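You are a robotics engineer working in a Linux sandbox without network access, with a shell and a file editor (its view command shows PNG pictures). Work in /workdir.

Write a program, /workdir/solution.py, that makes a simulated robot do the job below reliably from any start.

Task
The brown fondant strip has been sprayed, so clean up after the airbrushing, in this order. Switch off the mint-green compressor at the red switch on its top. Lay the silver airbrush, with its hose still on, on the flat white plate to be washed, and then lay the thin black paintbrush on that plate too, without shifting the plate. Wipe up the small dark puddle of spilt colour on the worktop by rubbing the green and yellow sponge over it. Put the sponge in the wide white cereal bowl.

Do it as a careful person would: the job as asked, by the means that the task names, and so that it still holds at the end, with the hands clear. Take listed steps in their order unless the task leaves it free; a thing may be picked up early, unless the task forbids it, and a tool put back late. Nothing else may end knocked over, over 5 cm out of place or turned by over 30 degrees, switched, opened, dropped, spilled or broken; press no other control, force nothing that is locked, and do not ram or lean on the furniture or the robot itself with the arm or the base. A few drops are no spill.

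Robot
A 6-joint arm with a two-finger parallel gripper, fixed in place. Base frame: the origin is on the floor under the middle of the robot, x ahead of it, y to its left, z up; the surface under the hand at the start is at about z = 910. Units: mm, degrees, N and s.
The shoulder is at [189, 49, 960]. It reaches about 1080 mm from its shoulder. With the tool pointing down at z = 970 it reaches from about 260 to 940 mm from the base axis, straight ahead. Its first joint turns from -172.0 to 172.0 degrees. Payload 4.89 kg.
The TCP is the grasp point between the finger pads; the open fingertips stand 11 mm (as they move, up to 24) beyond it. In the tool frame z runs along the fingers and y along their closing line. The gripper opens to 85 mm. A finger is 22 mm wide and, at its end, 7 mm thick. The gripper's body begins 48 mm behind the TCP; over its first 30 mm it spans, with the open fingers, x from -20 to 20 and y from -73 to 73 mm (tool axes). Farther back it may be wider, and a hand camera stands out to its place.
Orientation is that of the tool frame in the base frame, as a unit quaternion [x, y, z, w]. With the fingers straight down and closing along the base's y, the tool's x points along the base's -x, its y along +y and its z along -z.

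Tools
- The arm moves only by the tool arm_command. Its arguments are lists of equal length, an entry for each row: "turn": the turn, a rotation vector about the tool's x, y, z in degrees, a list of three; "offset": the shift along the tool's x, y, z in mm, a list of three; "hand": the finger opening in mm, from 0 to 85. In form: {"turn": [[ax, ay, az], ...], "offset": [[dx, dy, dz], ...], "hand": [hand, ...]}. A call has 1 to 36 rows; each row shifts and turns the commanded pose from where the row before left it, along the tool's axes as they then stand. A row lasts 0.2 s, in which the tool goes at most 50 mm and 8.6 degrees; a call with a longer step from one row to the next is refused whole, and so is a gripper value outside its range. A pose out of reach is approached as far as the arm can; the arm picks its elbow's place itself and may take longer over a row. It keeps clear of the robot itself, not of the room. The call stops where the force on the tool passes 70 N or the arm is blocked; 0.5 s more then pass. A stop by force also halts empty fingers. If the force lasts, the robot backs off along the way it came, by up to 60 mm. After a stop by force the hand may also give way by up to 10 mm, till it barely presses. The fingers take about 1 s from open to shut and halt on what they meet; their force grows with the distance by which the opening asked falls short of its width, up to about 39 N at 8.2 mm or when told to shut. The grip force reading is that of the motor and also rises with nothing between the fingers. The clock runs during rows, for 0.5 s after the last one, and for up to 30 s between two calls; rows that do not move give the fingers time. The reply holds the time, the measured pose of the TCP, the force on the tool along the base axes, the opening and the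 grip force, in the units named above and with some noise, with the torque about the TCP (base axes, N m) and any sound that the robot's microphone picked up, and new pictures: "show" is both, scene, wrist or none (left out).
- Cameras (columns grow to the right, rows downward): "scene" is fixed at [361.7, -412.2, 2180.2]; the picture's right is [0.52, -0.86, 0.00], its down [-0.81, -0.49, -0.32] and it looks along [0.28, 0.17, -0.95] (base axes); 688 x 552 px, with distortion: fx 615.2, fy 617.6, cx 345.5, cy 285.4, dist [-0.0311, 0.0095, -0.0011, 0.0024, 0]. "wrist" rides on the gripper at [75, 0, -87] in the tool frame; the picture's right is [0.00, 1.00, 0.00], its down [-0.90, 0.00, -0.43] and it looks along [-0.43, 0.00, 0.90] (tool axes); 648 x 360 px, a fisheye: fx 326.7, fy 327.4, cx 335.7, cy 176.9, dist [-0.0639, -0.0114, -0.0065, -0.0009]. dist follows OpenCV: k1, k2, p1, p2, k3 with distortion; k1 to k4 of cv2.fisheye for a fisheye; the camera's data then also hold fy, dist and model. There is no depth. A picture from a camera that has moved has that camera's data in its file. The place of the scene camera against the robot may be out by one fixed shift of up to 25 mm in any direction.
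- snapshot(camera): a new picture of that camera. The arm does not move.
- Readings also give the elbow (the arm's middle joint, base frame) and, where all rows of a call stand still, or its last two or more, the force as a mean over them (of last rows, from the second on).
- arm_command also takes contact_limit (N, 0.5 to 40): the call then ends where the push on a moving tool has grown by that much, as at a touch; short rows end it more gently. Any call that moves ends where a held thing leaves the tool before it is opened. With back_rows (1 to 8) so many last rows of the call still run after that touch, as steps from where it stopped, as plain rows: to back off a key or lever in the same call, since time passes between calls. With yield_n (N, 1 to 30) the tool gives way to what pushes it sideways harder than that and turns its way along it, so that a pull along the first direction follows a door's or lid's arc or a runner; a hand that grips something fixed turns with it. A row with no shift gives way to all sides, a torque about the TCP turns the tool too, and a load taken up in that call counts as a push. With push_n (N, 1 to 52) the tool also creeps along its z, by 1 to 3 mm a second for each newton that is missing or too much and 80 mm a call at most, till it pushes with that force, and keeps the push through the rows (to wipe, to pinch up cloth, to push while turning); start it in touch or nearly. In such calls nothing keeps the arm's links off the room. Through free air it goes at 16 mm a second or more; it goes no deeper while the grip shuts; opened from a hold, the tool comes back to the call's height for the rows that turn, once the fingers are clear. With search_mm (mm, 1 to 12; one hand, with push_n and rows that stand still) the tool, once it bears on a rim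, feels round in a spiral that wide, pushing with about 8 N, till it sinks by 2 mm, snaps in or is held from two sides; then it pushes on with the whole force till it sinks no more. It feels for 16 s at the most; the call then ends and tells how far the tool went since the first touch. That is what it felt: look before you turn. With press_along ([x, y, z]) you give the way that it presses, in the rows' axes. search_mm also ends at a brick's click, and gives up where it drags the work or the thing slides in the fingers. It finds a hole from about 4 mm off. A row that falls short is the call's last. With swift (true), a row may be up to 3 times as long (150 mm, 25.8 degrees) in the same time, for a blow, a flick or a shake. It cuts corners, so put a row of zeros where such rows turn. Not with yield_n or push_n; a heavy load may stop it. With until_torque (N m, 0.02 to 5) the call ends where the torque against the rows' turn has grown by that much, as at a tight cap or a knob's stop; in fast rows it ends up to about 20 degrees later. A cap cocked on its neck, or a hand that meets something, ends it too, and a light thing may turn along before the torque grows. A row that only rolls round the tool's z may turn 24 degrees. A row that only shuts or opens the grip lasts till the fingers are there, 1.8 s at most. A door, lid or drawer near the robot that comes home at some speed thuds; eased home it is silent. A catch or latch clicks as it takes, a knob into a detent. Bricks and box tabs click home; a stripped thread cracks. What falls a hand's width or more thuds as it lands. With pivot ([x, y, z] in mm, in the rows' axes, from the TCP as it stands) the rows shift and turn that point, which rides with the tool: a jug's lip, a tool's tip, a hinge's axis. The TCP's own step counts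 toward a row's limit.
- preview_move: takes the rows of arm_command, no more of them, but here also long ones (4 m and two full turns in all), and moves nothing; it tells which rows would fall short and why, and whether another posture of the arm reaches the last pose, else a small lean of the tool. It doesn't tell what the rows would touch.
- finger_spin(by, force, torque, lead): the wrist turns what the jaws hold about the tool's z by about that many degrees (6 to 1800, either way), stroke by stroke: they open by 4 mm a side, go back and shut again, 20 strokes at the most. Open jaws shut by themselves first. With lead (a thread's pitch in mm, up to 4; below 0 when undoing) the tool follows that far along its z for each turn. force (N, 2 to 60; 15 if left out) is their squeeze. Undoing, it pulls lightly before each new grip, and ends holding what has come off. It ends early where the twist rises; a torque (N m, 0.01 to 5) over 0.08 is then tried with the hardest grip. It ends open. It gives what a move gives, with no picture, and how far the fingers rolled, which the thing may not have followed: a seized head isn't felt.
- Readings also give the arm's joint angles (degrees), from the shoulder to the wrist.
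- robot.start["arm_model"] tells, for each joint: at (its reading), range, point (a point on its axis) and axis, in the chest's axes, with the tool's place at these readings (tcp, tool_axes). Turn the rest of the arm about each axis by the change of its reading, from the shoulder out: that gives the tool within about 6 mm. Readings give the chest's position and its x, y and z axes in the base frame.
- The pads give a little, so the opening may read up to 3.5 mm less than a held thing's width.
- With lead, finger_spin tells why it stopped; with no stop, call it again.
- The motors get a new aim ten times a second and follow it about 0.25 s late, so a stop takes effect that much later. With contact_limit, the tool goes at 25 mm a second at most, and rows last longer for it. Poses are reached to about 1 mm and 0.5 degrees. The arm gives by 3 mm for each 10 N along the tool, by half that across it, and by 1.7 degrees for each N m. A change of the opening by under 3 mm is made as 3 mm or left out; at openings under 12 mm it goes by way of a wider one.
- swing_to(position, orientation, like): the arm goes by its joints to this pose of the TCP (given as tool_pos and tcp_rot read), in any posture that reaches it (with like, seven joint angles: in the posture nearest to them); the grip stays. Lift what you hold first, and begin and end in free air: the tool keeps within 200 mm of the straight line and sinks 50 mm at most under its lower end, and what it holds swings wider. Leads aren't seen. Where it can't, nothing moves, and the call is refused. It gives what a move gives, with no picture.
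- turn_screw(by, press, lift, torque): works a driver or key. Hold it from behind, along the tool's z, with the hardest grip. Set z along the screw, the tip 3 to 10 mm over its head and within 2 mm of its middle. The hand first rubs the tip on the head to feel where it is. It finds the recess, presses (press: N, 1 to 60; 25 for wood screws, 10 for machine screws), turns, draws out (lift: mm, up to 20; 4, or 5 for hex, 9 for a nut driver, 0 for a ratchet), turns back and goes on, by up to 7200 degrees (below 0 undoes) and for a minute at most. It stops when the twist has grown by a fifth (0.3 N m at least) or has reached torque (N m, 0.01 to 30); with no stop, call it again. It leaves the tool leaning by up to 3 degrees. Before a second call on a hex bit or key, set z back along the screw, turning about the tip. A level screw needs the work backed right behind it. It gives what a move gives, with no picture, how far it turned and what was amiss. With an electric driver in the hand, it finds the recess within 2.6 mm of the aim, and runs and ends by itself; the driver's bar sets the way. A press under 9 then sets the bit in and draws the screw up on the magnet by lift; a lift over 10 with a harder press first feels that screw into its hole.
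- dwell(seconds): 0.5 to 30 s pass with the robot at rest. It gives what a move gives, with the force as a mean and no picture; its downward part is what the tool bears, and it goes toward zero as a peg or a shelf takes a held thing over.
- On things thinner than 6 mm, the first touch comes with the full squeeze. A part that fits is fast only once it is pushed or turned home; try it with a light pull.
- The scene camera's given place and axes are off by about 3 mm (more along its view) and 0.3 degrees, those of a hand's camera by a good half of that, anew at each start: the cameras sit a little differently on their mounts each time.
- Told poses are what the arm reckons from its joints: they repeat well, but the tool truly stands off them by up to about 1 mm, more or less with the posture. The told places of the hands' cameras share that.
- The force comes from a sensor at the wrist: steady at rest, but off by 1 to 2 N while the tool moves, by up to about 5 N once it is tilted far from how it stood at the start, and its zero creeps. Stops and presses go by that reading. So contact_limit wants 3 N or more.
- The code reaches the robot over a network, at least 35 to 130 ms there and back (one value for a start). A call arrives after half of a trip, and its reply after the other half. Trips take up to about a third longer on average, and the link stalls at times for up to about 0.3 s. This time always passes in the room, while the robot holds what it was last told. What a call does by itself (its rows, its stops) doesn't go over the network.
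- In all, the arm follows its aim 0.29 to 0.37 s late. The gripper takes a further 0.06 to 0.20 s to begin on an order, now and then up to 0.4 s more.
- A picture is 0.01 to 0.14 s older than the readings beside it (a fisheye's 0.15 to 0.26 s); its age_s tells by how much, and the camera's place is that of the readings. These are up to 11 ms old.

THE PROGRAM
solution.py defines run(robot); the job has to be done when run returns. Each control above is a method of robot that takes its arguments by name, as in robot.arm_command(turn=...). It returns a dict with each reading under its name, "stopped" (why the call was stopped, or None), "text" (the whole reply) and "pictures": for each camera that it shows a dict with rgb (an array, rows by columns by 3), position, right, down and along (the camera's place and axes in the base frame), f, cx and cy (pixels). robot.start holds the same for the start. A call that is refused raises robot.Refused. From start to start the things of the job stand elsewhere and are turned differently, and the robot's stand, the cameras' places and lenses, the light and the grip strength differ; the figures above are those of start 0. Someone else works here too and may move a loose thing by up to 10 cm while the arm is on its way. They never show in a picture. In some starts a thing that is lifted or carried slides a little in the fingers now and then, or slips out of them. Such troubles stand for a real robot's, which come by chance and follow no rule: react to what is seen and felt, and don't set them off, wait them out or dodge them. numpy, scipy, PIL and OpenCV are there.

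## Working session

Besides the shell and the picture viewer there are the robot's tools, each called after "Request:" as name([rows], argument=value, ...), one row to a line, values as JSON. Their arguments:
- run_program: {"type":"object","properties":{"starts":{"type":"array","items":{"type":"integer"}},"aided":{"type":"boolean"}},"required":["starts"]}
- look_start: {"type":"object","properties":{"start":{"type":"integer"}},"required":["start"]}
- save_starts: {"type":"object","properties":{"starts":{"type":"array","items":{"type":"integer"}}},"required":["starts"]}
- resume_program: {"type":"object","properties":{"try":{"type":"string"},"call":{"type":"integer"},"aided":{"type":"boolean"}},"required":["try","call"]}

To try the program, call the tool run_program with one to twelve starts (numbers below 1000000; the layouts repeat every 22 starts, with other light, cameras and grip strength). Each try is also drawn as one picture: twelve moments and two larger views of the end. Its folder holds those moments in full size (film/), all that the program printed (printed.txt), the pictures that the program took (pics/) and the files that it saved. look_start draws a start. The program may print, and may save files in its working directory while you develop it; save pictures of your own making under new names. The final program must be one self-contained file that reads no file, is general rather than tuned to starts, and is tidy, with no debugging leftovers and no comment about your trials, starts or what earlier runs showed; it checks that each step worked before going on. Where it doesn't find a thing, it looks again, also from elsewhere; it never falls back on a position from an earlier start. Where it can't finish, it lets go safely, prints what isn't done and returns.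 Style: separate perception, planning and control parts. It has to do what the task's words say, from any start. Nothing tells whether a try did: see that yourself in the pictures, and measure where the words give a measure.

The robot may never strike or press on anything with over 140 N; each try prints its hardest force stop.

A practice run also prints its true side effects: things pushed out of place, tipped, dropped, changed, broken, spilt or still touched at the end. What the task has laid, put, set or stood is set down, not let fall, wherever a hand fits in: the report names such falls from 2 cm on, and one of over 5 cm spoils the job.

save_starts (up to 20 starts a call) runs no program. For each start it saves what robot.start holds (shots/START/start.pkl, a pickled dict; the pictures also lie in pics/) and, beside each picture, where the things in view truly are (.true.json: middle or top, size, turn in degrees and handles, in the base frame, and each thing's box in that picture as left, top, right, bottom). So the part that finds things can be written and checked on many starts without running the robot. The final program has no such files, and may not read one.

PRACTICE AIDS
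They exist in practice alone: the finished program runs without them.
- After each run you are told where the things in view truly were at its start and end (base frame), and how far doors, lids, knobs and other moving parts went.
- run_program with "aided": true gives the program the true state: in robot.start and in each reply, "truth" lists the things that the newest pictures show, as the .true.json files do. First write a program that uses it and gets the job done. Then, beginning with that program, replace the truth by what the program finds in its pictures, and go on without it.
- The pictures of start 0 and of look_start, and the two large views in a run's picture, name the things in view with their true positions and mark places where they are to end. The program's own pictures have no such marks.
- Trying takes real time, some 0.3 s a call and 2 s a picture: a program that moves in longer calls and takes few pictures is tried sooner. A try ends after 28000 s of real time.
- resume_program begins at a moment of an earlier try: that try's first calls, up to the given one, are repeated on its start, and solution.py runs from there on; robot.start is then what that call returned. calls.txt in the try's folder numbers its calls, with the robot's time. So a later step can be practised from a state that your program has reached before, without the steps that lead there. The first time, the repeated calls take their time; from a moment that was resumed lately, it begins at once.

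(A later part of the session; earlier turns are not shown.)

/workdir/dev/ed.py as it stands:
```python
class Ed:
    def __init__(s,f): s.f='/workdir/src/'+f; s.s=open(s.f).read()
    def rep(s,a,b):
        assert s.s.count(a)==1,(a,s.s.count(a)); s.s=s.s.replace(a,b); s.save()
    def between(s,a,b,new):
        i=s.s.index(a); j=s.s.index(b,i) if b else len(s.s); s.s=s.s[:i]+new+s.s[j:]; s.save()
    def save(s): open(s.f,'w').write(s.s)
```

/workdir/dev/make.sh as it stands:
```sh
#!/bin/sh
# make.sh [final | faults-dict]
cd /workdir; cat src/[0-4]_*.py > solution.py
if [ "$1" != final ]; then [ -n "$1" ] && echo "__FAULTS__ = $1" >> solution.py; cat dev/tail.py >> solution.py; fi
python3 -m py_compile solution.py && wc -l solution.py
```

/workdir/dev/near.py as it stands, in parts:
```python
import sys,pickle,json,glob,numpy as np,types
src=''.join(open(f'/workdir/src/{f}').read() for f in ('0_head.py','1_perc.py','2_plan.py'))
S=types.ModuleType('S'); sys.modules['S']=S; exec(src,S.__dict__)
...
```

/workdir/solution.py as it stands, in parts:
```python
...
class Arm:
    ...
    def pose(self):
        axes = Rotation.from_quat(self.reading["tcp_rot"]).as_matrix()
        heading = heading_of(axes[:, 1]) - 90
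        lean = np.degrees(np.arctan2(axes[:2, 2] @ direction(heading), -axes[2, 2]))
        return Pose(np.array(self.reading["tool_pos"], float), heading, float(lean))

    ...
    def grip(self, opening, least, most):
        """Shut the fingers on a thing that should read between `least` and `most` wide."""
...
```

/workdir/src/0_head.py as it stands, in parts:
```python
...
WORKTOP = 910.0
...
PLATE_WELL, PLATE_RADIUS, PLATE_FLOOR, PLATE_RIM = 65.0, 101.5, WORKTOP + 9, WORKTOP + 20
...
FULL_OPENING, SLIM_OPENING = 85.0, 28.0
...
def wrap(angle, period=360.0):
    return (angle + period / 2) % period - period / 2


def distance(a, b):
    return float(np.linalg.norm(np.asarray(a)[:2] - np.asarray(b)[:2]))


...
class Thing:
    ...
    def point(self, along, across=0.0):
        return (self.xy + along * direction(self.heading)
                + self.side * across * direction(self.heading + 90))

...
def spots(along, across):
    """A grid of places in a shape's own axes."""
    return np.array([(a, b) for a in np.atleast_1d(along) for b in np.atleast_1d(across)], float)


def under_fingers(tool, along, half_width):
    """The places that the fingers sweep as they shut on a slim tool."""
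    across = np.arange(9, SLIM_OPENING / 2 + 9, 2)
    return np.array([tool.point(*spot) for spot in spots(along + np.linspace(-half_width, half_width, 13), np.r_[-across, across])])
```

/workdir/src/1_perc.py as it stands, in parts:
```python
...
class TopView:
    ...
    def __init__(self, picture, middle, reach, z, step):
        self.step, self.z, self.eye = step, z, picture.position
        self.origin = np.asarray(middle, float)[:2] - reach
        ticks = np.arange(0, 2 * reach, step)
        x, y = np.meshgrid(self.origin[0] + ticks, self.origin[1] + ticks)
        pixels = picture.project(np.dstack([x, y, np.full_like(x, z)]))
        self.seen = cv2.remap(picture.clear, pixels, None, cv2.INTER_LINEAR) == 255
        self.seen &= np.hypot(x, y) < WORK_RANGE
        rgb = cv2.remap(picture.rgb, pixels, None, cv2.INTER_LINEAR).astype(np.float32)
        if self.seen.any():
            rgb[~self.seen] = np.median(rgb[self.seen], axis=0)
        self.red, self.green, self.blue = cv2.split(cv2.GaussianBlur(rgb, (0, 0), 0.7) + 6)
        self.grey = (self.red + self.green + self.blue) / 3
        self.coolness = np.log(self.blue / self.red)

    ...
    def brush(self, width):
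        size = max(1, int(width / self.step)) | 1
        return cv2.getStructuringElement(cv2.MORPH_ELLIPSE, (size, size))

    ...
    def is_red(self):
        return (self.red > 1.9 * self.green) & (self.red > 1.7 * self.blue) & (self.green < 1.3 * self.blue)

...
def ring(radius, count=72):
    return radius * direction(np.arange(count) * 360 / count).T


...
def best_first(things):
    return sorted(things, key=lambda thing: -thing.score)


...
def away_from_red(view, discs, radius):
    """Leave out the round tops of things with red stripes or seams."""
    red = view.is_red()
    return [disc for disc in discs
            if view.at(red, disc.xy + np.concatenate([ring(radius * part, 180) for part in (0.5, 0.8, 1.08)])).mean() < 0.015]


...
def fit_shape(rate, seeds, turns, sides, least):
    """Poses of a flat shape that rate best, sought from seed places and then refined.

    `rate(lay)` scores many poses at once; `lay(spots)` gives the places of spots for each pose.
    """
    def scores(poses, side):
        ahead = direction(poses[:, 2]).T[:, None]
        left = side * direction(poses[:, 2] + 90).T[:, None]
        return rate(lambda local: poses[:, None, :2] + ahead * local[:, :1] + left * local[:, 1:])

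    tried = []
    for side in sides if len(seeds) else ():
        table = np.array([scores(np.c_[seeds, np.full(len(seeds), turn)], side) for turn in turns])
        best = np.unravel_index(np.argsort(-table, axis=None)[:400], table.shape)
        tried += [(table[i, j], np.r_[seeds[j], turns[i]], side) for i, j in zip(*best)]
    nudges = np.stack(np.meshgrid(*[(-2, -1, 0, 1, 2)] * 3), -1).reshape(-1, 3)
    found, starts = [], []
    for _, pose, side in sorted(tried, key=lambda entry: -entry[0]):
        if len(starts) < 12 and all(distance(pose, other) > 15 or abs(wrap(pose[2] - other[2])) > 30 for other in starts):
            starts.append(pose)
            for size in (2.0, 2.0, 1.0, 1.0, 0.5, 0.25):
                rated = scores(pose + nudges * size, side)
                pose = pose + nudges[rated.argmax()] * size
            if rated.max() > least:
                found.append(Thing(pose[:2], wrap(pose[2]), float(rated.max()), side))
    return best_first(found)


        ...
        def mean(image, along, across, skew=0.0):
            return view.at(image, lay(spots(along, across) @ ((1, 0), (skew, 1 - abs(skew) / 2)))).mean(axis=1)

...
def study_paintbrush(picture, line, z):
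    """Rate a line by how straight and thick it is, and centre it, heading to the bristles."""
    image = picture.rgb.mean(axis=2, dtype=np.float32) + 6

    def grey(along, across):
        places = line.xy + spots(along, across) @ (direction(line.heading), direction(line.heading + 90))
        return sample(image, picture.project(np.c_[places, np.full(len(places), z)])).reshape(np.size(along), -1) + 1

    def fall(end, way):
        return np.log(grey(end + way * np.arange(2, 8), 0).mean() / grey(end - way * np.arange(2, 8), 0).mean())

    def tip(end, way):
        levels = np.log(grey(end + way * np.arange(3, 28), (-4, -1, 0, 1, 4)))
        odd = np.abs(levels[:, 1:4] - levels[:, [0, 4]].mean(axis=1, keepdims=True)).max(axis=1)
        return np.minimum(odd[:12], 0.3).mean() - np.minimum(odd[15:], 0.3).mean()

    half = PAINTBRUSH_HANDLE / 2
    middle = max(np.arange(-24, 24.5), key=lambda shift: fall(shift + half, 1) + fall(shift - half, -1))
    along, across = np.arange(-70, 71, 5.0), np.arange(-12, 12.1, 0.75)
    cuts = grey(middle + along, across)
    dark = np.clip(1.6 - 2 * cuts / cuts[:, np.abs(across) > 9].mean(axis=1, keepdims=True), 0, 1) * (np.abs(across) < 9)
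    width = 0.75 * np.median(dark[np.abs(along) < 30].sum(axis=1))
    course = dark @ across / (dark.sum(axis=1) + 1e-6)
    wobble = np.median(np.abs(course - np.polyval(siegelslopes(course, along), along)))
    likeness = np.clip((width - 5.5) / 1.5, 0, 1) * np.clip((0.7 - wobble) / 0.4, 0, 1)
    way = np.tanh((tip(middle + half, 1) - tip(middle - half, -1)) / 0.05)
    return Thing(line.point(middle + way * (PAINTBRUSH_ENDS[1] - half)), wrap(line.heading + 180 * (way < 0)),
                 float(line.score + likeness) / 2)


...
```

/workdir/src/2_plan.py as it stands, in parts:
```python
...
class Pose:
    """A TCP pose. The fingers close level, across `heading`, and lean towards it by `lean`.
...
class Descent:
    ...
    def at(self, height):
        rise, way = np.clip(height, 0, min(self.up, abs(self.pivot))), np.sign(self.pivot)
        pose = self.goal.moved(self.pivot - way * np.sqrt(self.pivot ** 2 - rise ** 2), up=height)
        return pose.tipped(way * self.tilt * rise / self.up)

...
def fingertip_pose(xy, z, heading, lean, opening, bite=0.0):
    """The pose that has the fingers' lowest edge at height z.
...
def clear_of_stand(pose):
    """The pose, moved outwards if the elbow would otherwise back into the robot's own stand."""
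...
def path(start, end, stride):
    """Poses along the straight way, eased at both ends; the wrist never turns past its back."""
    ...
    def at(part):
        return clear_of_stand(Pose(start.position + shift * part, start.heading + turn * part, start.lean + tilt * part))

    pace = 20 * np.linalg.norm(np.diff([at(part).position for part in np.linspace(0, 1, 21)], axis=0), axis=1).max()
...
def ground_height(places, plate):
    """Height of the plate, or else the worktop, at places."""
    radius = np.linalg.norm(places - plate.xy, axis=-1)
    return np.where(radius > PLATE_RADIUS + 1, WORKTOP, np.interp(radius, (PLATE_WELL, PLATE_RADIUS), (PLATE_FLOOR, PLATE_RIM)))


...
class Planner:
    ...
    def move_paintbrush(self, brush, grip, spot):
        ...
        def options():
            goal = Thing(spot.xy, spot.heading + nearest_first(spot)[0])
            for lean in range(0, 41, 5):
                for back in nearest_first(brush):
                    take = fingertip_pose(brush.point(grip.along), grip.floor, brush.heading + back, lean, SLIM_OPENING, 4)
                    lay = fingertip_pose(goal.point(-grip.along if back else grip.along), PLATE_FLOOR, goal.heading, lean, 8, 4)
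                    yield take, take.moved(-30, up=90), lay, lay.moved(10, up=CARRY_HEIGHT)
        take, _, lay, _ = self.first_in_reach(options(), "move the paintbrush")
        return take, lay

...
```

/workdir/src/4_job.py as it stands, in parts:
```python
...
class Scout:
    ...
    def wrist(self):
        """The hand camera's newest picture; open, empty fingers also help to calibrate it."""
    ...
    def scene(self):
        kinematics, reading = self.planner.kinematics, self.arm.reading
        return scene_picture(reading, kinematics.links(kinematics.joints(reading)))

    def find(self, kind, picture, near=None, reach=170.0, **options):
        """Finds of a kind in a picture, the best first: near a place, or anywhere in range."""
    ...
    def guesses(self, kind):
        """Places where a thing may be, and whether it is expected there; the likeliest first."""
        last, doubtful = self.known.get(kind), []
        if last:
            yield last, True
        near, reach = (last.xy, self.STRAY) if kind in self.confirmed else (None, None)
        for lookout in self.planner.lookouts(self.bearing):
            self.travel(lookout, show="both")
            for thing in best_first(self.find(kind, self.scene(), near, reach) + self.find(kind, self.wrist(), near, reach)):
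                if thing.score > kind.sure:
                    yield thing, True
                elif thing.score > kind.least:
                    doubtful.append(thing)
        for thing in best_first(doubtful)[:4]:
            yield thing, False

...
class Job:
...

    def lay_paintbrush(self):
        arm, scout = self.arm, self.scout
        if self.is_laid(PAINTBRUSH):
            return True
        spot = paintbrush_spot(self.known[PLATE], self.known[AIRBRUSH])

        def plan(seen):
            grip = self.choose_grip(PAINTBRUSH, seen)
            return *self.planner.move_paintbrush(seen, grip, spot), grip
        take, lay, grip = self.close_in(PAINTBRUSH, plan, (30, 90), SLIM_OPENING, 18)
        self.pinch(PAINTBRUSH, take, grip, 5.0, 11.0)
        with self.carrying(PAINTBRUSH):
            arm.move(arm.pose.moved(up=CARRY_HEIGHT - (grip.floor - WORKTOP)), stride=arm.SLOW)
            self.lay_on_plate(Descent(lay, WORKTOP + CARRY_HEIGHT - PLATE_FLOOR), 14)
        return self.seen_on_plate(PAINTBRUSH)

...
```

```bash
cd /workdir; python3 - <<'E'
import sys; sys.path.insert(0,'dev')
from ed import Ed
h=Ed('0_head.py')
h.rep('''    return np.array([tool.point(*spot) for spot in spots(along + np.linspace(-half_width, half_width, 13), np.r_[-across, across])])
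''','''    swept = spots(along + np.linspace(-half_width, half_width, 13), np.r_[-across, across])
    return np.array([tool.point(*spot) for spot in swept])

''')
q=Ed('1_perc.py')
q.rep("self.step, self.z, self.eye = step, z, picture.position","self.step, self.z = step, z")
q.rep('''    red = view.is_red()
    return [disc for disc in discs
            if view.at(red, disc.xy + np.concatenate([ring(radius * part, 180) for part in (0.5, 0.8, 1.08)])).mean() < 0.015]
''','''    red, rings = view.is_red(), np.concatenate([ring(radius * part, 180) for part in (0.5, 0.8, 1.08)])
    return [disc for disc in discs if view.at(red, disc.xy + rings).mean() < 0.015]
''')
q.rep('''        if len(starts) < 12 and all(distance(pose, other) > 15 or abs(wrap(pose[2] - other[2])) > 30 for other in starts):
''','''        if len(starts) < 12 and all(distance(pose, other) > 15 or abs(wrap(pose[2] - other[2])) > 30
                                    for other in starts):
''')
q.rep('''    dark = np.clip(1.6 - 2 * cuts / cuts[:, np.abs(across) > 9].mean(axis=1, keepdims=True), 0, 1) * (np.abs(across) < 9)
''','''    beside = cuts[:, np.abs(across) > 9].mean(axis=1, keepdims=True)
    dark = np.clip(1.6 - 2 * cuts / beside, 0, 1) * (np.abs(across) < 9)
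''')
p=Ed('2_plan.py')
p.rep('''        return clear_of_stand(Pose(start.position + shift * part, start.heading + turn * part, start.lean + tilt * part))
''','''        pose = Pose(start.position + shift * part, start.heading + turn * part, start.lean + tilt * part)
        return clear_of_stand(pose)
''')
p.rep('''    return np.where(radius > PLATE_RADIUS + 1, WORKTOP, np.interp(radius, (PLATE_WELL, PLATE_RADIUS), (PLATE_FLOOR, PLATE_RIM)))
''','''    dish = np.interp(radius, (PLATE_WELL, PLATE_RADIUS), (PLATE_FLOOR, PLATE_RIM))
    return np.where(radius > PLATE_RADIUS + 1, WORKTOP, dish)
''')
p.rep('''                    take = fingertip_pose(brush.point(grip.along), grip.floor, brush.heading + back, lean, SLIM_OPENING, 4)
                    lay = fingertip_pose(goal.point(-grip.along if back else grip.along), PLATE_FLOOR, goal.heading, lean, 8, 4)
''','''                    take = fingertip_pose(brush.point(grip.along), grip.floor, brush.heading + back,
                                          lean, SLIM_OPENING, 4)
                    lay = fingertip_pose(goal.point(-grip.along if back else grip.along), PLATE_FLOOR, goal.heading,
                                         lean, 8, 4)
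''')
j=Ed('4_job.py')
j.rep('''            for thing in best_first(self.find(kind, self.scene(), near, reach) + self.find(kind, self.wrist(), near, reach)):
''','''            found = self.find(kind, self.scene(), near, reach) + self.find(kind, self.wrist(), near, reach)
            for thing in best_first(found):
''')
j.rep('''    def lay_paintbrush(self):
        arm, scout = self.arm, self.scout
''','''    def lay_paintbrush(self):
        arm = self.arm
''')
E
sh dev/make.sh final; awk 'length>120' solution.py; grep -n -i -E "start [0-9]|trial|debug|earlier|run [0-9]|truth|open\(|pickle" solution.py; grep -n "#" solution.py | grep -v "^[0-9]*:# ===" | cut -c1-150; cp solution.py dev/final_v1.py
```

```text
1499 solution.py
18:# The things of the job. Places on a thing are (along, across) in its own axes.
31:# The hand and the way it handles them.
35:FULL_SQUEEZE = 8.2  # the grip is at its strongest when asked to be this much under a thing's width
36:PINCH_FORCE = 27.0  # a round rod rolls between pads that squeeze it much harder
38:SPONGE_LEVEL = WORKTOP + 33  # of the TCP while the held sponge lies on the worktop
39:SPONGE_HIGH = BOWL_RIM + 53  # and while it is carried, a finger's width clear of the bowl's rim
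40:CARRY_HEIGHT = 48.0  # over the worktop: things clear the plate's rim but cannot fall far
41:MOST_LEAN = 48  # beyond this the hand camera comes too near the worktop
42:CLEAR_HEIGHT = WORKTOP + 215  # the hand passes over the cakes and bottles from here up
44:OPEN_RANGE, HEADROOM = 760.0, WORKTOP + 430  # farther out the wrist stays this low, under the wall cupboards
48:# Geometry
106:# Perception
620:# Planning
806:    may_feel: bool  # bare, flat ground is there for the fingertips to touch
872:            heading = max(bearing + swing, -48.0)  # farther right the raised wrist meets the stand
968:# Control
974:    FAST, CARRY, SLOW, CREEP = 42.0, 22.0, 10.0, 2.0  # mm a row
976:    LOOSE = 1.8  # grip force under which nothing is held
1089:# The job
1097:    height: float      # of what the camera is aimed at
1098:    sure: float        # score above which a find is believed anywhere
1099:    least: float       # score above which it is believed where the thing is expected
1100:    farthest: float    # from the robot
1101:    ends: tuple = ()   # of a slim tool, along it
1102:    grips: tuple = ()  # places along a slim tool where it may be pinched, the best first
1117:    STRAY = 350.0  # how far from its last sure place a thing is sought
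1256:        self.barred = []  # places where the fingers came down on something
1257:        self.to_lay_anew = {}  # tools that fell, with the tries left to set them down properly
1265:        for lengthwise in (22, 22, 35, 50, 50, 50):  # a rod's ends show less surely than its line
```

Request:
run_program(starts=[100,101,102,103,104,105,107,108,109,110,111,112])

```text
start 100: the program ran to its end; ended at 187 s after 57 calls; force stops 0; side effects: none; picture: runs/033_start100/film.png
truly, at the start (base frame, mm): compressor switch middle [747.0, 740.0, 996.0], turned to 24.0 degrees (shut 0.0, open 24.0); airbrush middle [1035.0, 155.0, 916.0], turned -36.0 degrees; side plate middle [820.0, 278.0, 920.0], turned 21.0 degrees; fine paintbrush middle [656.0, -87.0, 914.0], turned 114.0 degrees; sponge middle [332.0, 177.0, 926.0]; small bowl top [232.0, 453.0, 918.0], turned -86.0 degrees
truly, at the end (base frame, mm): compressor switch middle [747.0, 739.0, 996.0], turned to -0.0 degrees (shut 0.0, open 24.0); airbrush middle [842.0, 249.0, 926.0], turned 23.0 degrees; side plate middle [820.0, 278.0, 920.0], turned 20.0 degrees; fine paintbrush middle [807.0, 294.0, 927.0], turned -142.0 degrees; sponge middle [231.0, 453.0, 950.0]; small bowl top [232.0, 453.0, 918.0], turned -86.0 degrees; cereal bowl middle [232.0, 453.0, 944.0], turned -86.0 degrees; striped cake middle [406.0, 647.0, 991.0], turned -45.0 degrees
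truly, parts that move: compressor switch turns from 0 (shut) to 24 (open) degrees: 24 at the start, -0 to 24 on the way, -0 at the end; pressure dial turns from 0 (shut) to 180 (open) degrees: 90 at the start, 90 to 90 on the way, 90 at the end; red colour flip lid turns from 0 (shut) to 165 (open) degrees: -0 at the start, -0 to -0 on the way, -0 at the end; blue colour flip lid turns from 0 (shut) to 165 (open) degrees: -0 at the start, -0 to -0 on the way, -0 at the end; brown colour flip lid turns from 0 (shut) to 165 (open) degrees: 104 at the start, 104 to 104 on the way, 104 at the end; airbrush trigger slides from 0 (shut) to 4 (open) mm: -0 at the start, -0 to -0 on the way, -0 at the end; stock cupboard drawer slides from 0 (shut) to 475 (open) mm: 0 at the start, 0 to 0 on the way, 0 at the end; top tool unit drawer slides from 0 (shut) to 475 (open) mm: 0 at the start, 0 to 0 on the way, 0 at the end
All done.

start 101: the program ran to its end; ended at 196 s after 57 calls; force stops 0; side effects: none; picture: runs/033_start101/film.png
truly, at the start (base frame, mm): compressor switch middle [783.0, 704.0, 996.0], turned to 24.0 degrees (shut 0.0, open 24.0); airbrush middle [1070.0, 120.0, 916.0], turned -36.0 degrees; side plate middle [889.0, 273.0, 921.0], turned 23.0 degrees; fine paintbrush middle [868.0, -290.0, 914.0], turned -157.0 degrees; sponge middle [549.0, 207.0, 926.0]; small bowl top [234.0, 371.0, 918.0], turned 64.0 degrees
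truly, at the end (base frame, mm): compressor switch middle [782.0, 704.0, 996.0], turned to -0.0 degrees (shut 0.0, open 24.0); airbrush middle [901.0, 238.0, 927.0], turned 14.0 degrees; side plate middle [888.0, 273.0, 921.0], turned 23.0 degrees; fine paintbrush middle [880.0, 290.0, 927.0], turned -151.0 degrees; sponge middle [234.0, 371.0, 950.0]; small bowl top [234.0, 371.0, 918.0], turned 64.0 degrees; cereal bowl middle [234.0, 371.0, 944.0], turned 64.0 degrees; striped cake middle [442.0, 612.0, 991.0], turned -45.0 degrees
truly, parts that move: compressor switch turns from 0 (shut) to 24 (open) degrees: 24 at the start, -0 to 24 on the way, -0 at the end; pressure dial turns from 0 (shut) to 180 (open) degrees: 90 at the start, 90 to 90 on the way, 90 at the end; red colour flip lid turns from 0 (shut) to 165 (open) degrees: -0 at the start, -0 to -0 on the way, -0 at the end; blue colour flip lid turns from 0 (shut) to 165 (open) degrees: -0 at the start, -0 to -0 on the way, -0 at the end; brown colour flip lid turns from 0 (shut) to 165 (open) degrees: 104 at the start, 104 to 104 on the way, 104 at the end; airbrush trigger slides from 0 (shut) to 4 (open) mm: -0 at the start, -0 to -0 on the way, -0 at the end; stock cupboard drawer slides from 0 (shut) to 475 (open) mm: 0 at the start, 0 to 0 on the way, 0 at the end; case lid turns from 0 (shut) to 115 (open) degrees: -0 at the start, -0 to -0 on the way, -0 at the end
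All done.

start 102: the program ran to its end; ended at 183 s after 55 calls; force stops 0; side effects: none; picture: runs/033_start102/film.png
truly, at the start (base frame, mm): compressor switch middle [1051.0, 44.0, 996.0], turned to 24.0 degrees (shut 0.0, open 24.0); airbrush middle [841.0, -573.0, 916.0], turned -81.0 degrees; side plate middle [875.0, -306.0, 922.0], turned 83.0 degrees; fine paintbrush middle [553.0, -673.0, 914.0], turned 57.0 degrees; sponge middle [381.0, -135.0, 926.0]; small bowl top [453.0, 127.0, 918.0], turned 10.0 degrees; cereal bowl middle [453.0, 127.0, 944.0], turned 10.0 degrees; striped cake middle [745.0, 220.0, 991.0], turned -90.0 degrees
truly, at the end (base frame, mm): compressor switch middle [1051.0, 44.0, 996.0], turned to -0.0 degrees (shut 0.0, open 24.0); airbrush middle [856.0, -338.0, 928.0], turned -40.0 degrees; side plate middle [875.0, -307.0, 922.0], turned 83.0 degrees; fine paintbrush middle [886.0, -290.0, 929.0], turned 155.0 degrees; sponge middle [453.0, 128.0, 950.0]; small bowl top [453.0, 127.0, 918.0], turned 10.0 degrees; cereal bowl middle [453.0, 127.0, 944.0], turned 10.0 degrees; striped cake middle [745.0, 220.0, 991.0], turned -90.0 degrees
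truly, parts that move: compressor switch turns from 0 (shut) to 24 (open) degrees: 24 at the start, -0 to 24 on the way, -0 at the end; pressure dial turns from 0 (shut) to 180 (open) degrees: 90 at the start, 90 to 90 on the way, 90 at the end; red colour flip lid turns from 0 (shut) to 165 (open) degrees: -0 at the start, -0 to -0 on the way, -0 at the end; blue colour flip lid turns from 0 (shut) to 165 (open) degrees: -0 at the start, -0 to -0 on the way, -0 at the end; airbrush trigger slides from 0 (shut) to 4 (open) mm: -0 at the start, -0 to -0 on the way, -0 at the end; brown colour flip lid turns from 0 (shut) to 165 (open) degrees: 104 at the start, 104 to 104 on the way, 104 at the end; case lid turns from 0 (shut) to 115 (open) degrees: -0 at the start, -0 to -0 on the way, -0 at the end; stock cupboard drawer slides from 0 (shut) to 475 (open) mm: 0 at the start, 0 to 0 on the way, 0 at the end
All done.

start 103: the program ran to its end; ended at 178 s after 56 calls; force stops 0; side effects: none; picture: runs/033_start103/film.png
truly, at the start (base frame, mm): compressor switch middle [1051.0, 44.0, 996.0], turned to 24.0 degrees (shut 0.0, open 24.0); airbrush middle [841.0, -572.0, 916.0], turned -81.0 degrees; side plate middle [787.0, -295.0, 920.0], turned -100.0 degrees; fine paintbrush middle [458.0, -398.0, 914.0], turned -177.0 degrees; sponge middle [403.0, -149.0, 926.0]; small bowl top [500.0, 174.0, 918.0], turned -173.0 degrees
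truly, at the end (base frame, mm): compressor switch middle [1051.0, 44.0, 996.0], turned to -0.0 degrees (shut 0.0, open 24.0); airbrush middle [778.0, -330.0, 927.0], turned -22.0 degrees; side plate middle [787.0, -295.0, 920.0], turned -100.0 degrees; fine paintbrush middle [788.0, -274.0, 927.0], turned 172.0 degrees; sponge middle [500.0, 174.0, 950.0]; cereal bowl middle [500.0, 174.0, 944.0], turned -173.0 degrees; striped cake middle [745.0, 220.0, 991.0], turned -90.0 degrees
truly, parts that move: compressor switch turns from 0 (shut) to 24 (open) degrees: 24 at the start, -0 to 24 on the way, -0 at the end; pressure dial turns from 0 (shut) to 180 (open) degrees: 90 at the start, 90 to 90 on the way, 90 at the end; red colour flip lid turns from 0 (shut) to 165 (open) degrees: -0 at the start, -0 to -0 on the way, -0 at the end; blue colour flip lid turns from 0 (shut) to 165 (open) degrees: -0 at the start, -0 to -0 on the way, -0 at the end; airbrush trigger slides from 0 (shut) to 4 (open) mm: -0 at the start, -0 to -0 on the way, -0 at the end; brown colour flip lid turns from 0 (shut) to 165 (open) degrees: 104 at the start, 104 to 104 on the way, 104 at the end; top tool unit drawer slides from 0 (shut) to 475 (open) mm: 0 at the start, 0 to 0 on the way, 0 at the end; turntable plate turns from 0 (shut) to 360 (open) degrees: 0 at the start, 0 to 0 on the way, 0 at the end
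All done.

start 104: the program ran to its end; ended at 187 s after 56 calls; force stops 0; side effects: none; picture: runs/033_start104/film.png
truly, at the start (base frame, mm): compressor switch middle [1051.0, 44.0, 996.0], turned to 24.0 degrees (shut 0.0, open 24.0); airbrush middle [841.0, -572.0, 916.0], turned -81.0 degrees; side plate middle [845.0, -290.0, 920.0], turned 52.0 degrees; fine paintbrush middle [510.0, -594.0, 914.0], turned 116.0 degrees; sponge middle [362.0, 22.0, 926.0]; small bowl top [464.0, 228.0, 918.0], turned -36.0 degrees
truly, at the end (base frame, mm): compressor switch middle [1051.0, 44.0, 996.0], turned to -0.0 degrees (shut 0.0, open 24.0); airbrush middle [830.0, -323.0, 927.0], turned -33.0 degrees; side plate middle [845.0, -290.0, 920.0], turned 52.0 degrees; fine paintbrush middle [848.0, -271.0, 927.0], turned 162.0 degrees; sponge middle [464.0, 228.0, 950.0]; cereal bowl middle [464.0, 228.0, 944.0], turned -36.0 degrees; striped cake middle [745.0, 220.0, 991.0], turned -90.0 degrees
truly, parts that move: compressor switch turns from 0 (shut) to 24 (open) degrees: 24 at the start, -0 to 24 on the way, -0 at the end; pressure dial turns from 0 (shut) to 180 (open) degrees: 90 at the start, 90 to 90 on the way, 90 at the end; red colour flip lid turns from 0 (shut) to 165 (open) degrees: -0 at the start, -0 to -0 on the way, -0 at the end; blue colour flip lid turns from 0 (shut) to 165 (open) degrees: -0 at the start, -0 to -0 on the way, -0 at the end; airbrush trigger slides from 0 (shut) to 4 (open) mm: -0 at the start, -0 to -0 on the way, -0 at the end; brown colour flip lid turns from 0 (shut) to 165 (open) degrees: 104 at the start, 104 to 104 on the way, 104 at the end; stock cupboard drawer slides from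 0 (shut) to 475 (open) mm: 0 at the start, 0 to 0 on the way, 0 at the end; case lid turns from 0 (shut) to 115 (open) degrees: -0 at the start, -0 to -0 on the way, -0 at the end
All done.

start 105: the program ran to its end; ended at 183 s after 57 calls; force stops 0; side effects: none; picture: runs/033_start105/film.png
truly, at the start (base frame, mm): compressor switch middle [1051.0, 44.0, 996.0], turned to 24.0 degrees (shut 0.0, open 24.0); airbrush middle [841.0, -573.0, 916.0], turned -81.0 degrees; side plate middle [817.0, -294.0, 920.0], turned -134.0 degrees; fine paintbrush middle [533.0, -674.0, 914.0], turned -177.0 degrees; sponge middle [425.0, -143.0, 926.0]; small bowl top [486.0, 86.0, 918.0], turned 71.0 degrees
truly, at the end (base frame, mm): compressor switch middle [1051.0, 44.0, 996.0], turned to 0.1 degrees (shut 0.0, open 24.0); airbrush middle [805.0, -328.0, 926.0], turned -28.0 degrees; side plate middle [817.0, -294.0, 920.0], turned -135.0 degrees; fine paintbrush middle [822.0, -275.0, 927.0], turned 167.0 degrees; sponge middle [486.0, 86.0, 950.0]; cereal bowl middle [486.0, 86.0, 944.0], turned 71.0 degrees; striped cake middle [745.0, 220.0, 991.0], turned -90.0 degrees
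truly, parts that move: compressor switch turns from 0 (shut) to 24 (open) degrees: 24 at the start, 0.1 to 24 on the way, 0.1 at the end; pressure dial turns from 0 (shut) to 180 (open) degrees: 90 at the start, 90 to 90 on the way, 90 at the end; red colour flip lid turns from 0 (shut) to 165 (open) degrees: -0 at the start, -0 to -0 on the way, -0 at the end; blue colour flip lid turns from 0 (shut) to 165 (open) degrees: -0 at the start, -0 to -0 on the way, -0 at the end; airbrush trigger slides from 0 (shut) to 4 (open) mm: -0 at the start, -0 to -0 on the way, -0 at the end; brown colour flip lid turns from 0 (shut) to 165 (open) degrees: 104 at the start, 104 to 104 on the way, 104 at the end; stock cupboard drawer slides from 0 (shut) to 475 (open) mm: 0 at the start, 0 to 0 on the way, 0 at the end; case lid turns from 0 (shut) to 115 (open) degrees: -0 at the start, -0 to -0 on the way, -0 at the end
All done.

start 107: the program ran to its end; ended at 187 s after 56 calls; force stops 0; side effects: none; picture: runs/033_start107/film.png
truly, at the start (base frame, mm): compressor switch middle [783.0, 704.0, 996.0], turned to 24.0 degrees (shut 0.0, open 24.0); airbrush middle [1070.0, 119.0, 916.0], turned -36.0 degrees; side plate middle [798.0, 276.0, 920.0], turned 21.0 degrees; fine paintbrush middle [835.0, -88.0, 914.0], turned -10.0 degrees; sponge middle [386.0, 276.0, 926.0]; small bowl top [261.0, 424.0, 918.0], turned -7.0 degrees
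truly, at the end (base frame, mm): compressor switch middle [782.0, 703.0, 996.0], turned to -0.0 degrees (shut 0.0, open 24.0); airbrush middle [816.0, 245.0, 926.0], turned 28.0 degrees; side plate middle [798.0, 276.0, 920.0], turned 21.0 degrees; fine paintbrush middle [782.0, 290.0, 927.0], turned 43.0 degrees; sponge middle [262.0, 423.0, 950.0]; cereal bowl middle [261.0, 424.0, 944.0], turned -7.0 degrees; striped cake middle [442.0, 612.0, 991.0], turned -45.0 degrees
truly, parts that move: compressor switch turns from 0 (shut) to 24 (open) degrees: 24 at the start, -0 to 24 on the way, -0 at the end; pressure dial turns from 0 (shut) to 180 (open) degrees: 90 at the start, 90 to 90 on the way, 90 at the end; red colour flip lid turns from 0 (shut) to 165 (open) degrees: -0 at the start, -0 to -0 on the way, -0 at the end; blue colour flip lid turns from 0 (shut) to 165 (open) degrees: -0 at the start, -0 to -0 on the way, -0 at the end; brown colour flip lid turns from 0 (shut) to 165 (open) degrees: 104 at the start, 104 to 104 on the way, 104 at the end; airbrush trigger slides from 0 (shut) to 4 (open) mm: -0 at the start, -0 to -0 on the way, -0 at the end; stock cupboard drawer slides from 0 (shut) to 475 (open) mm: 0 at the start, 0 to 0 on the way, 0 at the end; top tool unit drawer slides from 0 (shut) to 475 (open) mm: 0 at the start, 0 to 0 on the way, 0 at the end
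All done.

start 108: the program ran to its end; ended at 185 s after 60 calls; force stops 0; side effects: none; picture: runs/033_start108/film.png
truly, at the start (base frame, mm): compressor switch middle [1051.0, -56.0, 996.0], turned to 24.0 degrees (shut 0.0, open 24.0); airbrush middle [841.0, -673.0, 916.0], turned -81.0 degrees; side plate middle [758.0, -385.0, 920.0], turned -29.0 degrees; fine paintbrush middle [441.0, -553.0, 914.0], turned -70.0 degrees; sponge middle [523.0, -214.0, 926.0]; small bowl top [448.0, 73.0, 918.0], turned 82.0 degrees; air hose middle [720.0, -354.0, 914.0]
truly, at the end (base frame, mm): compressor switch middle [1051.0, -56.0, 996.0], turned to -0.0 degrees (shut 0.0, open 24.0); airbrush middle [746.0, -421.0, 926.0], turned -18.0 degrees; side plate middle [758.0, -385.0, 920.0], turned -28.0 degrees; fine paintbrush middle [759.0, -365.0, 927.0], turned -3.0 degrees; sponge middle [448.0, 72.0, 950.0]; small bowl top [448.0, 73.0, 918.0], turned 82.0 degrees; cereal bowl middle [448.0, 73.0, 944.0], turned 82.0 degrees; striped cake middle [745.0, 120.0, 991.0], turned -90.0 degrees
truly, parts that move: compressor switch turns from 0 (shut) to 24 (open) degrees: 24 at the start, -0 to 24 on the way, -0 at the end; pressure dial turns from 0 (shut) to 180 (open) degrees: 90 at the start, 90 to 90 on the way, 90 at the end; red colour flip lid turns from 0 (shut) to 165 (open) degrees: -0 at the start, -0 to -0 on the way, -0 at the end; blue colour flip lid turns from 0 (shut) to 165 (open) degrees: -0 at the start, -0 to -0 on the way, -0 at the end; brown colour flip lid turns from 0 (shut) to 165 (open) degrees: 104 at the start, 104 to 104 on the way, 104 at the end; airbrush trigger slides from 0 (shut) to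 4 (open) mm: -0 at the start, -0 to -0 on the way, -0 at the end; stock cupboard drawer slides from 0 (shut) to 475 (open) mm: 0 at the start, 0 to 0 on the way, 0 at the end; top tool unit drawer slides from 0 (shut) to 475 (open) mm: 0 at the start, 0 to 0 on the way, 0 at the end
All done.

start 109: the program ran to its end; ended at 181 s after 54 calls; force stops 0; side effects: none; picture: runs/033_start109/film.png
truly, at the start (base frame, mm): compressor switch middle [1051.0, 44.0, 996.0], turned to 24.0 degrees (shut 0.0, open 24.0); airbrush middle [841.0, -573.0, 916.0], turned -81.0 degrees; side plate middle [697.0, -294.0, 921.0], turned 149.0 degrees; fine paintbrush middle [390.0, -393.0, 914.0], turned 89.0 degrees; sponge middle [483.0, 39.0, 926.0]; small bowl top [491.0, 236.0, 918.0], turned 0.0 degrees
truly, at the end (base frame, mm): compressor switch middle [1051.0, 44.0, 996.0], turned to -0.0 degrees (shut 0.0, open 24.0); airbrush middle [697.0, -330.0, 927.0], turned -6.0 degrees; side plate middle [697.0, -294.0, 921.0], turned 149.0 degrees; fine paintbrush middle [695.0, -273.0, 929.0], turned -171.0 degrees; sponge middle [492.0, 236.0, 950.0]; cereal bowl middle [491.0, 236.0, 944.0], turned 0.0 degrees; striped cake middle [745.0, 220.0, 991.0], turned -90.0 degrees
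truly, parts that move: compressor switch turns from 0 (shut) to 24 (open) degrees: 24 at the start, -0 to 24 on the way, -0 at the end; pressure dial turns from 0 (shut) to 180 (open) degrees: 90 at the start, 90 to 90 on the way, 90 at the end; red colour flip lid turns from 0 (shut) to 165 (open) degrees: -0 at the start, -0 to -0 on the way, -0 at the end; blue colour flip lid turns from 0 (shut) to 165 (open) degrees: -0 at the start, -0 to -0 on the way, -0 at the end; brown colour flip lid turns from 0 (shut) to 165 (open) degrees: 104 at the start, 104 to 104 on the way, 104 at the end; airbrush trigger slides from 0 (shut) to 4 (open) mm: -0 at the start, -0 to -0 on the way, -0 at the end; stock cupboard drawer slides from 0 (shut) to 475 (open) mm: 0 at the start, 0 to 0 on the way, 0 at the end; top tool unit drawer slides from 0 (shut) to 475 (open) mm: 0 at the start, 0 to 0 on the way, 0 at the end
All done.

start 110: the program ran to its end; ended at 177 s after 57 calls; force stops 0; side effects: none; picture: runs/033_start110/film.png
truly, at the start (base frame, mm): compressor switch middle [1051.0, -56.0, 996.0], turned to 24.0 degrees (shut 0.0, open 24.0); airbrush middle [841.0, -673.0, 916.0], turned -81.0 degrees; side plate middle [719.0, -374.0, 920.0], turned -178.0 degrees; fine paintbrush middle [497.0, -529.0, 914.0], turned 117.0 degrees; sponge middle [482.0, -230.0, 926.0]; small bowl top [435.0, 133.0, 918.0], turned -33.0 degrees; cereal bowl middle [435.0, 133.0, 944.0], turned -33.0 degrees
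truly, at the end (base frame, mm): compressor switch middle [1051.0, -56.0, 996.0], turned to -0.0 degrees (shut 0.0, open 24.0); airbrush middle [714.0, -410.0, 926.0], turned -11.0 degrees; side plate middle [719.0, -374.0, 920.0], turned -178.0 degrees; fine paintbrush middle [720.0, -354.0, 927.0], turned -176.0 degrees; sponge middle [435.0, 134.0, 950.0]; small bowl top [435.0, 133.0, 918.0], turned -33.0 degrees; cereal bowl middle [435.0, 133.0, 944.0], turned -33.0 degrees; striped cake middle [745.0, 120.0, 991.0], turned -90.0 degrees
truly, parts that move: compressor switch turns from 0 (shut) to 24 (open) degrees: 24 at the start, -0 to 24 on the way, -0 at the end; pressure dial turns from 0 (shut) to 180 (open) degrees: 90 at the start, 90 to 90 on the way, 90 at the end; red colour flip lid turns from 0 (shut) to 165 (open) degrees: -0 at the start, -0 to -0 on the way, -0 at the end; blue colour flip lid turns from 0 (shut) to 165 (open) degrees: -0 at the start, -0 to -0 on the way, -0 at the end; brown colour flip lid turns from 0 (shut) to 165 (open) degrees: 104 at the start, 104 to 104 on the way, 104 at the end; airbrush trigger slides from 0 (shut) to 4 (open) mm: -0 at the start, -0 to -0 on the way, -0 at the end; stock cupboard drawer slides from 0 (shut) to 475 (open) mm: 0 at the start, 0 to 0 on the way, 0 at the end; top tool unit drawer slides from 0 (shut) to 475 (open) mm: 0 at the start, 0 to 0 on the way, 0 at the end
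All done.

start 111: the program ran to its end; ended at 181 s after 56 calls; force stops 0; side effects: none; picture: runs/033_start111/film.png
truly, at the start (base frame, mm): compressor switch middle [783.0, 704.0, 996.0], turned to 24.0 degrees (shut 0.0, open 24.0); airbrush middle [1070.0, 120.0, 916.0], turned -36.0 degrees; side plate middle [831.0, 259.0, 920.0], turned -66.0 degrees; fine paintbrush middle [731.0, 13.0, 914.0], turned -90.0 degrees; sponge middle [513.0, 243.0, 926.0]; small bowl top [326.0, 397.0, 918.0], turned 29.0 degrees; cereal bowl middle [326.0, 397.0, 944.0], turned 29.0 degrees
truly, at the end (base frame, mm): compressor switch middle [782.0, 704.0, 996.0], turned to -0.0 degrees (shut 0.0, open 24.0); airbrush middle [850.0, 227.0, 927.0], turned 25.0 degrees; side plate middle [831.0, 259.0, 920.0], turned -66.0 degrees; fine paintbrush middle [819.0, 273.0, 927.0], turned 41.0 degrees; sponge middle [327.0, 398.0, 950.0]; small bowl top [326.0, 397.0, 918.0], turned 29.0 degrees; cereal bowl middle [326.0, 397.0, 944.0], turned 29.0 degrees; striped cake middle [442.0, 612.0, 991.0], turned -45.0 degrees
truly, parts that move: compressor switch turns from 0 (shut) to 24 (open) degrees: 24 at the start, -0 to 24 on the way, -0 at the end; pressure dial turns from 0 (shut) to 180 (open) degrees: 90 at the start, 90 to 90 on the way, 90 at the end; red colour flip lid turns from 0 (shut) to 165 (open) degrees: -0 at the start, -0 to -0 on the way, -0 at the end; blue colour flip lid turns from 0 (shut) to 165 (open) degrees: -0 at the start, -0 to -0 on the way, -0 at the end; brown colour flip lid turns from 0 (shut) to 165 (open) degrees: 104 at the start, 104 to 104 on the way, 104 at the end; airbrush trigger slides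 from 0 (shut) to 4 (open) mm: -0 at the start, -0 to -0 on the way, -0 at the end; turntable plate turns from 0 (shut) to 360 (open) degrees: 0 at the start, 0 to 0 on the way, 0 at the end
All done.

start 112: the program ran to its end; ended at 181 s after 56 calls; force stops 0; side effects: none; picture: runs/033_start112/film.png
truly, at the start (base frame, mm): compressor switch middle [1051.0, 44.0, 996.0], turned to 24.0 degrees (shut 0.0, open 24.0); airbrush middle [841.0, -573.0, 916.0], turned -81.0 degrees; side plate middle [749.0, -290.0, 920.0], turned -109.0 degrees; fine paintbrush middle [435.0, -601.0, 914.0], turned -85.0 degrees; sponge middle [403.0, -50.0, 926.0]; small bowl top [437.0, 122.0, 918.0], turned -24.0 degrees; cereal bowl middle [437.0, 122.0, 944.0], turned -24.0 degrees
truly, at the end (base frame, mm): compressor switch middle [1051.0, 44.0, 996.0], turned to -0.0 degrees (shut 0.0, open 24.0); airbrush middle [747.0, -326.0, 927.0], turned -15.0 degrees; side plate middle [749.0, -290.0, 920.0], turned -109.0 degrees; fine paintbrush middle [749.0, -270.0, 927.0], turned 0.0 degrees; sponge middle [439.0, 122.0, 951.0]; small bowl top [437.0, 122.0, 918.0], turned -24.0 degrees; cereal bowl middle [437.0, 122.0, 944.0], turned -24.0 degrees; striped cake middle [745.0, 220.0, 991.0], turned -90.0 degrees
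truly, parts that move: compressor switch turns from 0 (shut) to 24 (open) degrees: 24 at the start, -0 to 24 on the way, -0 at the end; pressure dial turns from 0 (shut) to 180 (open) degrees: 90 at the start, 90 to 90 on the way, 90 at the end; red colour flip lid turns from 0 (shut) to 165 (open) degrees: -0 at the start, -0 to -0 on the way, -0 at the end; blue colour flip lid turns from 0 (shut) to 165 (open) degrees: -0 at the start, -0 to -0 on the way, -0 at the end; brown colour flip lid turns from 0 (shut) to 165 (open) degrees: 104 at the start, 104 to 104 on the way, 104 at the end; airbrush trigger slides from 0 (shut) to 4 (open) mm: -0 at the start, -0 to -0 on the way, -0 at the end; stock cupboard drawer slides from 0 (shut) to 475 (open) mm: 0 at the start, 0 to 0 on the way, 0 at the end; top tool unit drawer slides from 0 (shut) to 475 (open) mm: 0 at the start, 0 to 0 on the way, 0 at the end
All done.
```

```bash
cd /workdir; cat > dev/ends.py <<'E'
import sys,glob,cv2,numpy as np
ims=[]
for d in sorted(glob.glob(f'runs/{sys.argv[1]}_*')):
    f=sorted(glob.glob(d+'/film/*.png'))[-1]; im=cv2.imread(f)[:,70:570].copy()
    cv2.putText(im,d.split('/')[-1],(5,16),0,.55,(0,0,255),2); ims.append(im)
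while len(ims)%4: ims.append(ims[0]*0)
cv2.imwrite('view/a.png',np.vstack([np.hstack(ims[i:i+4]) for i in range(0,len(ims),4)]))
E
python3 dev/ends.py 033
```

```text
(no output)
```

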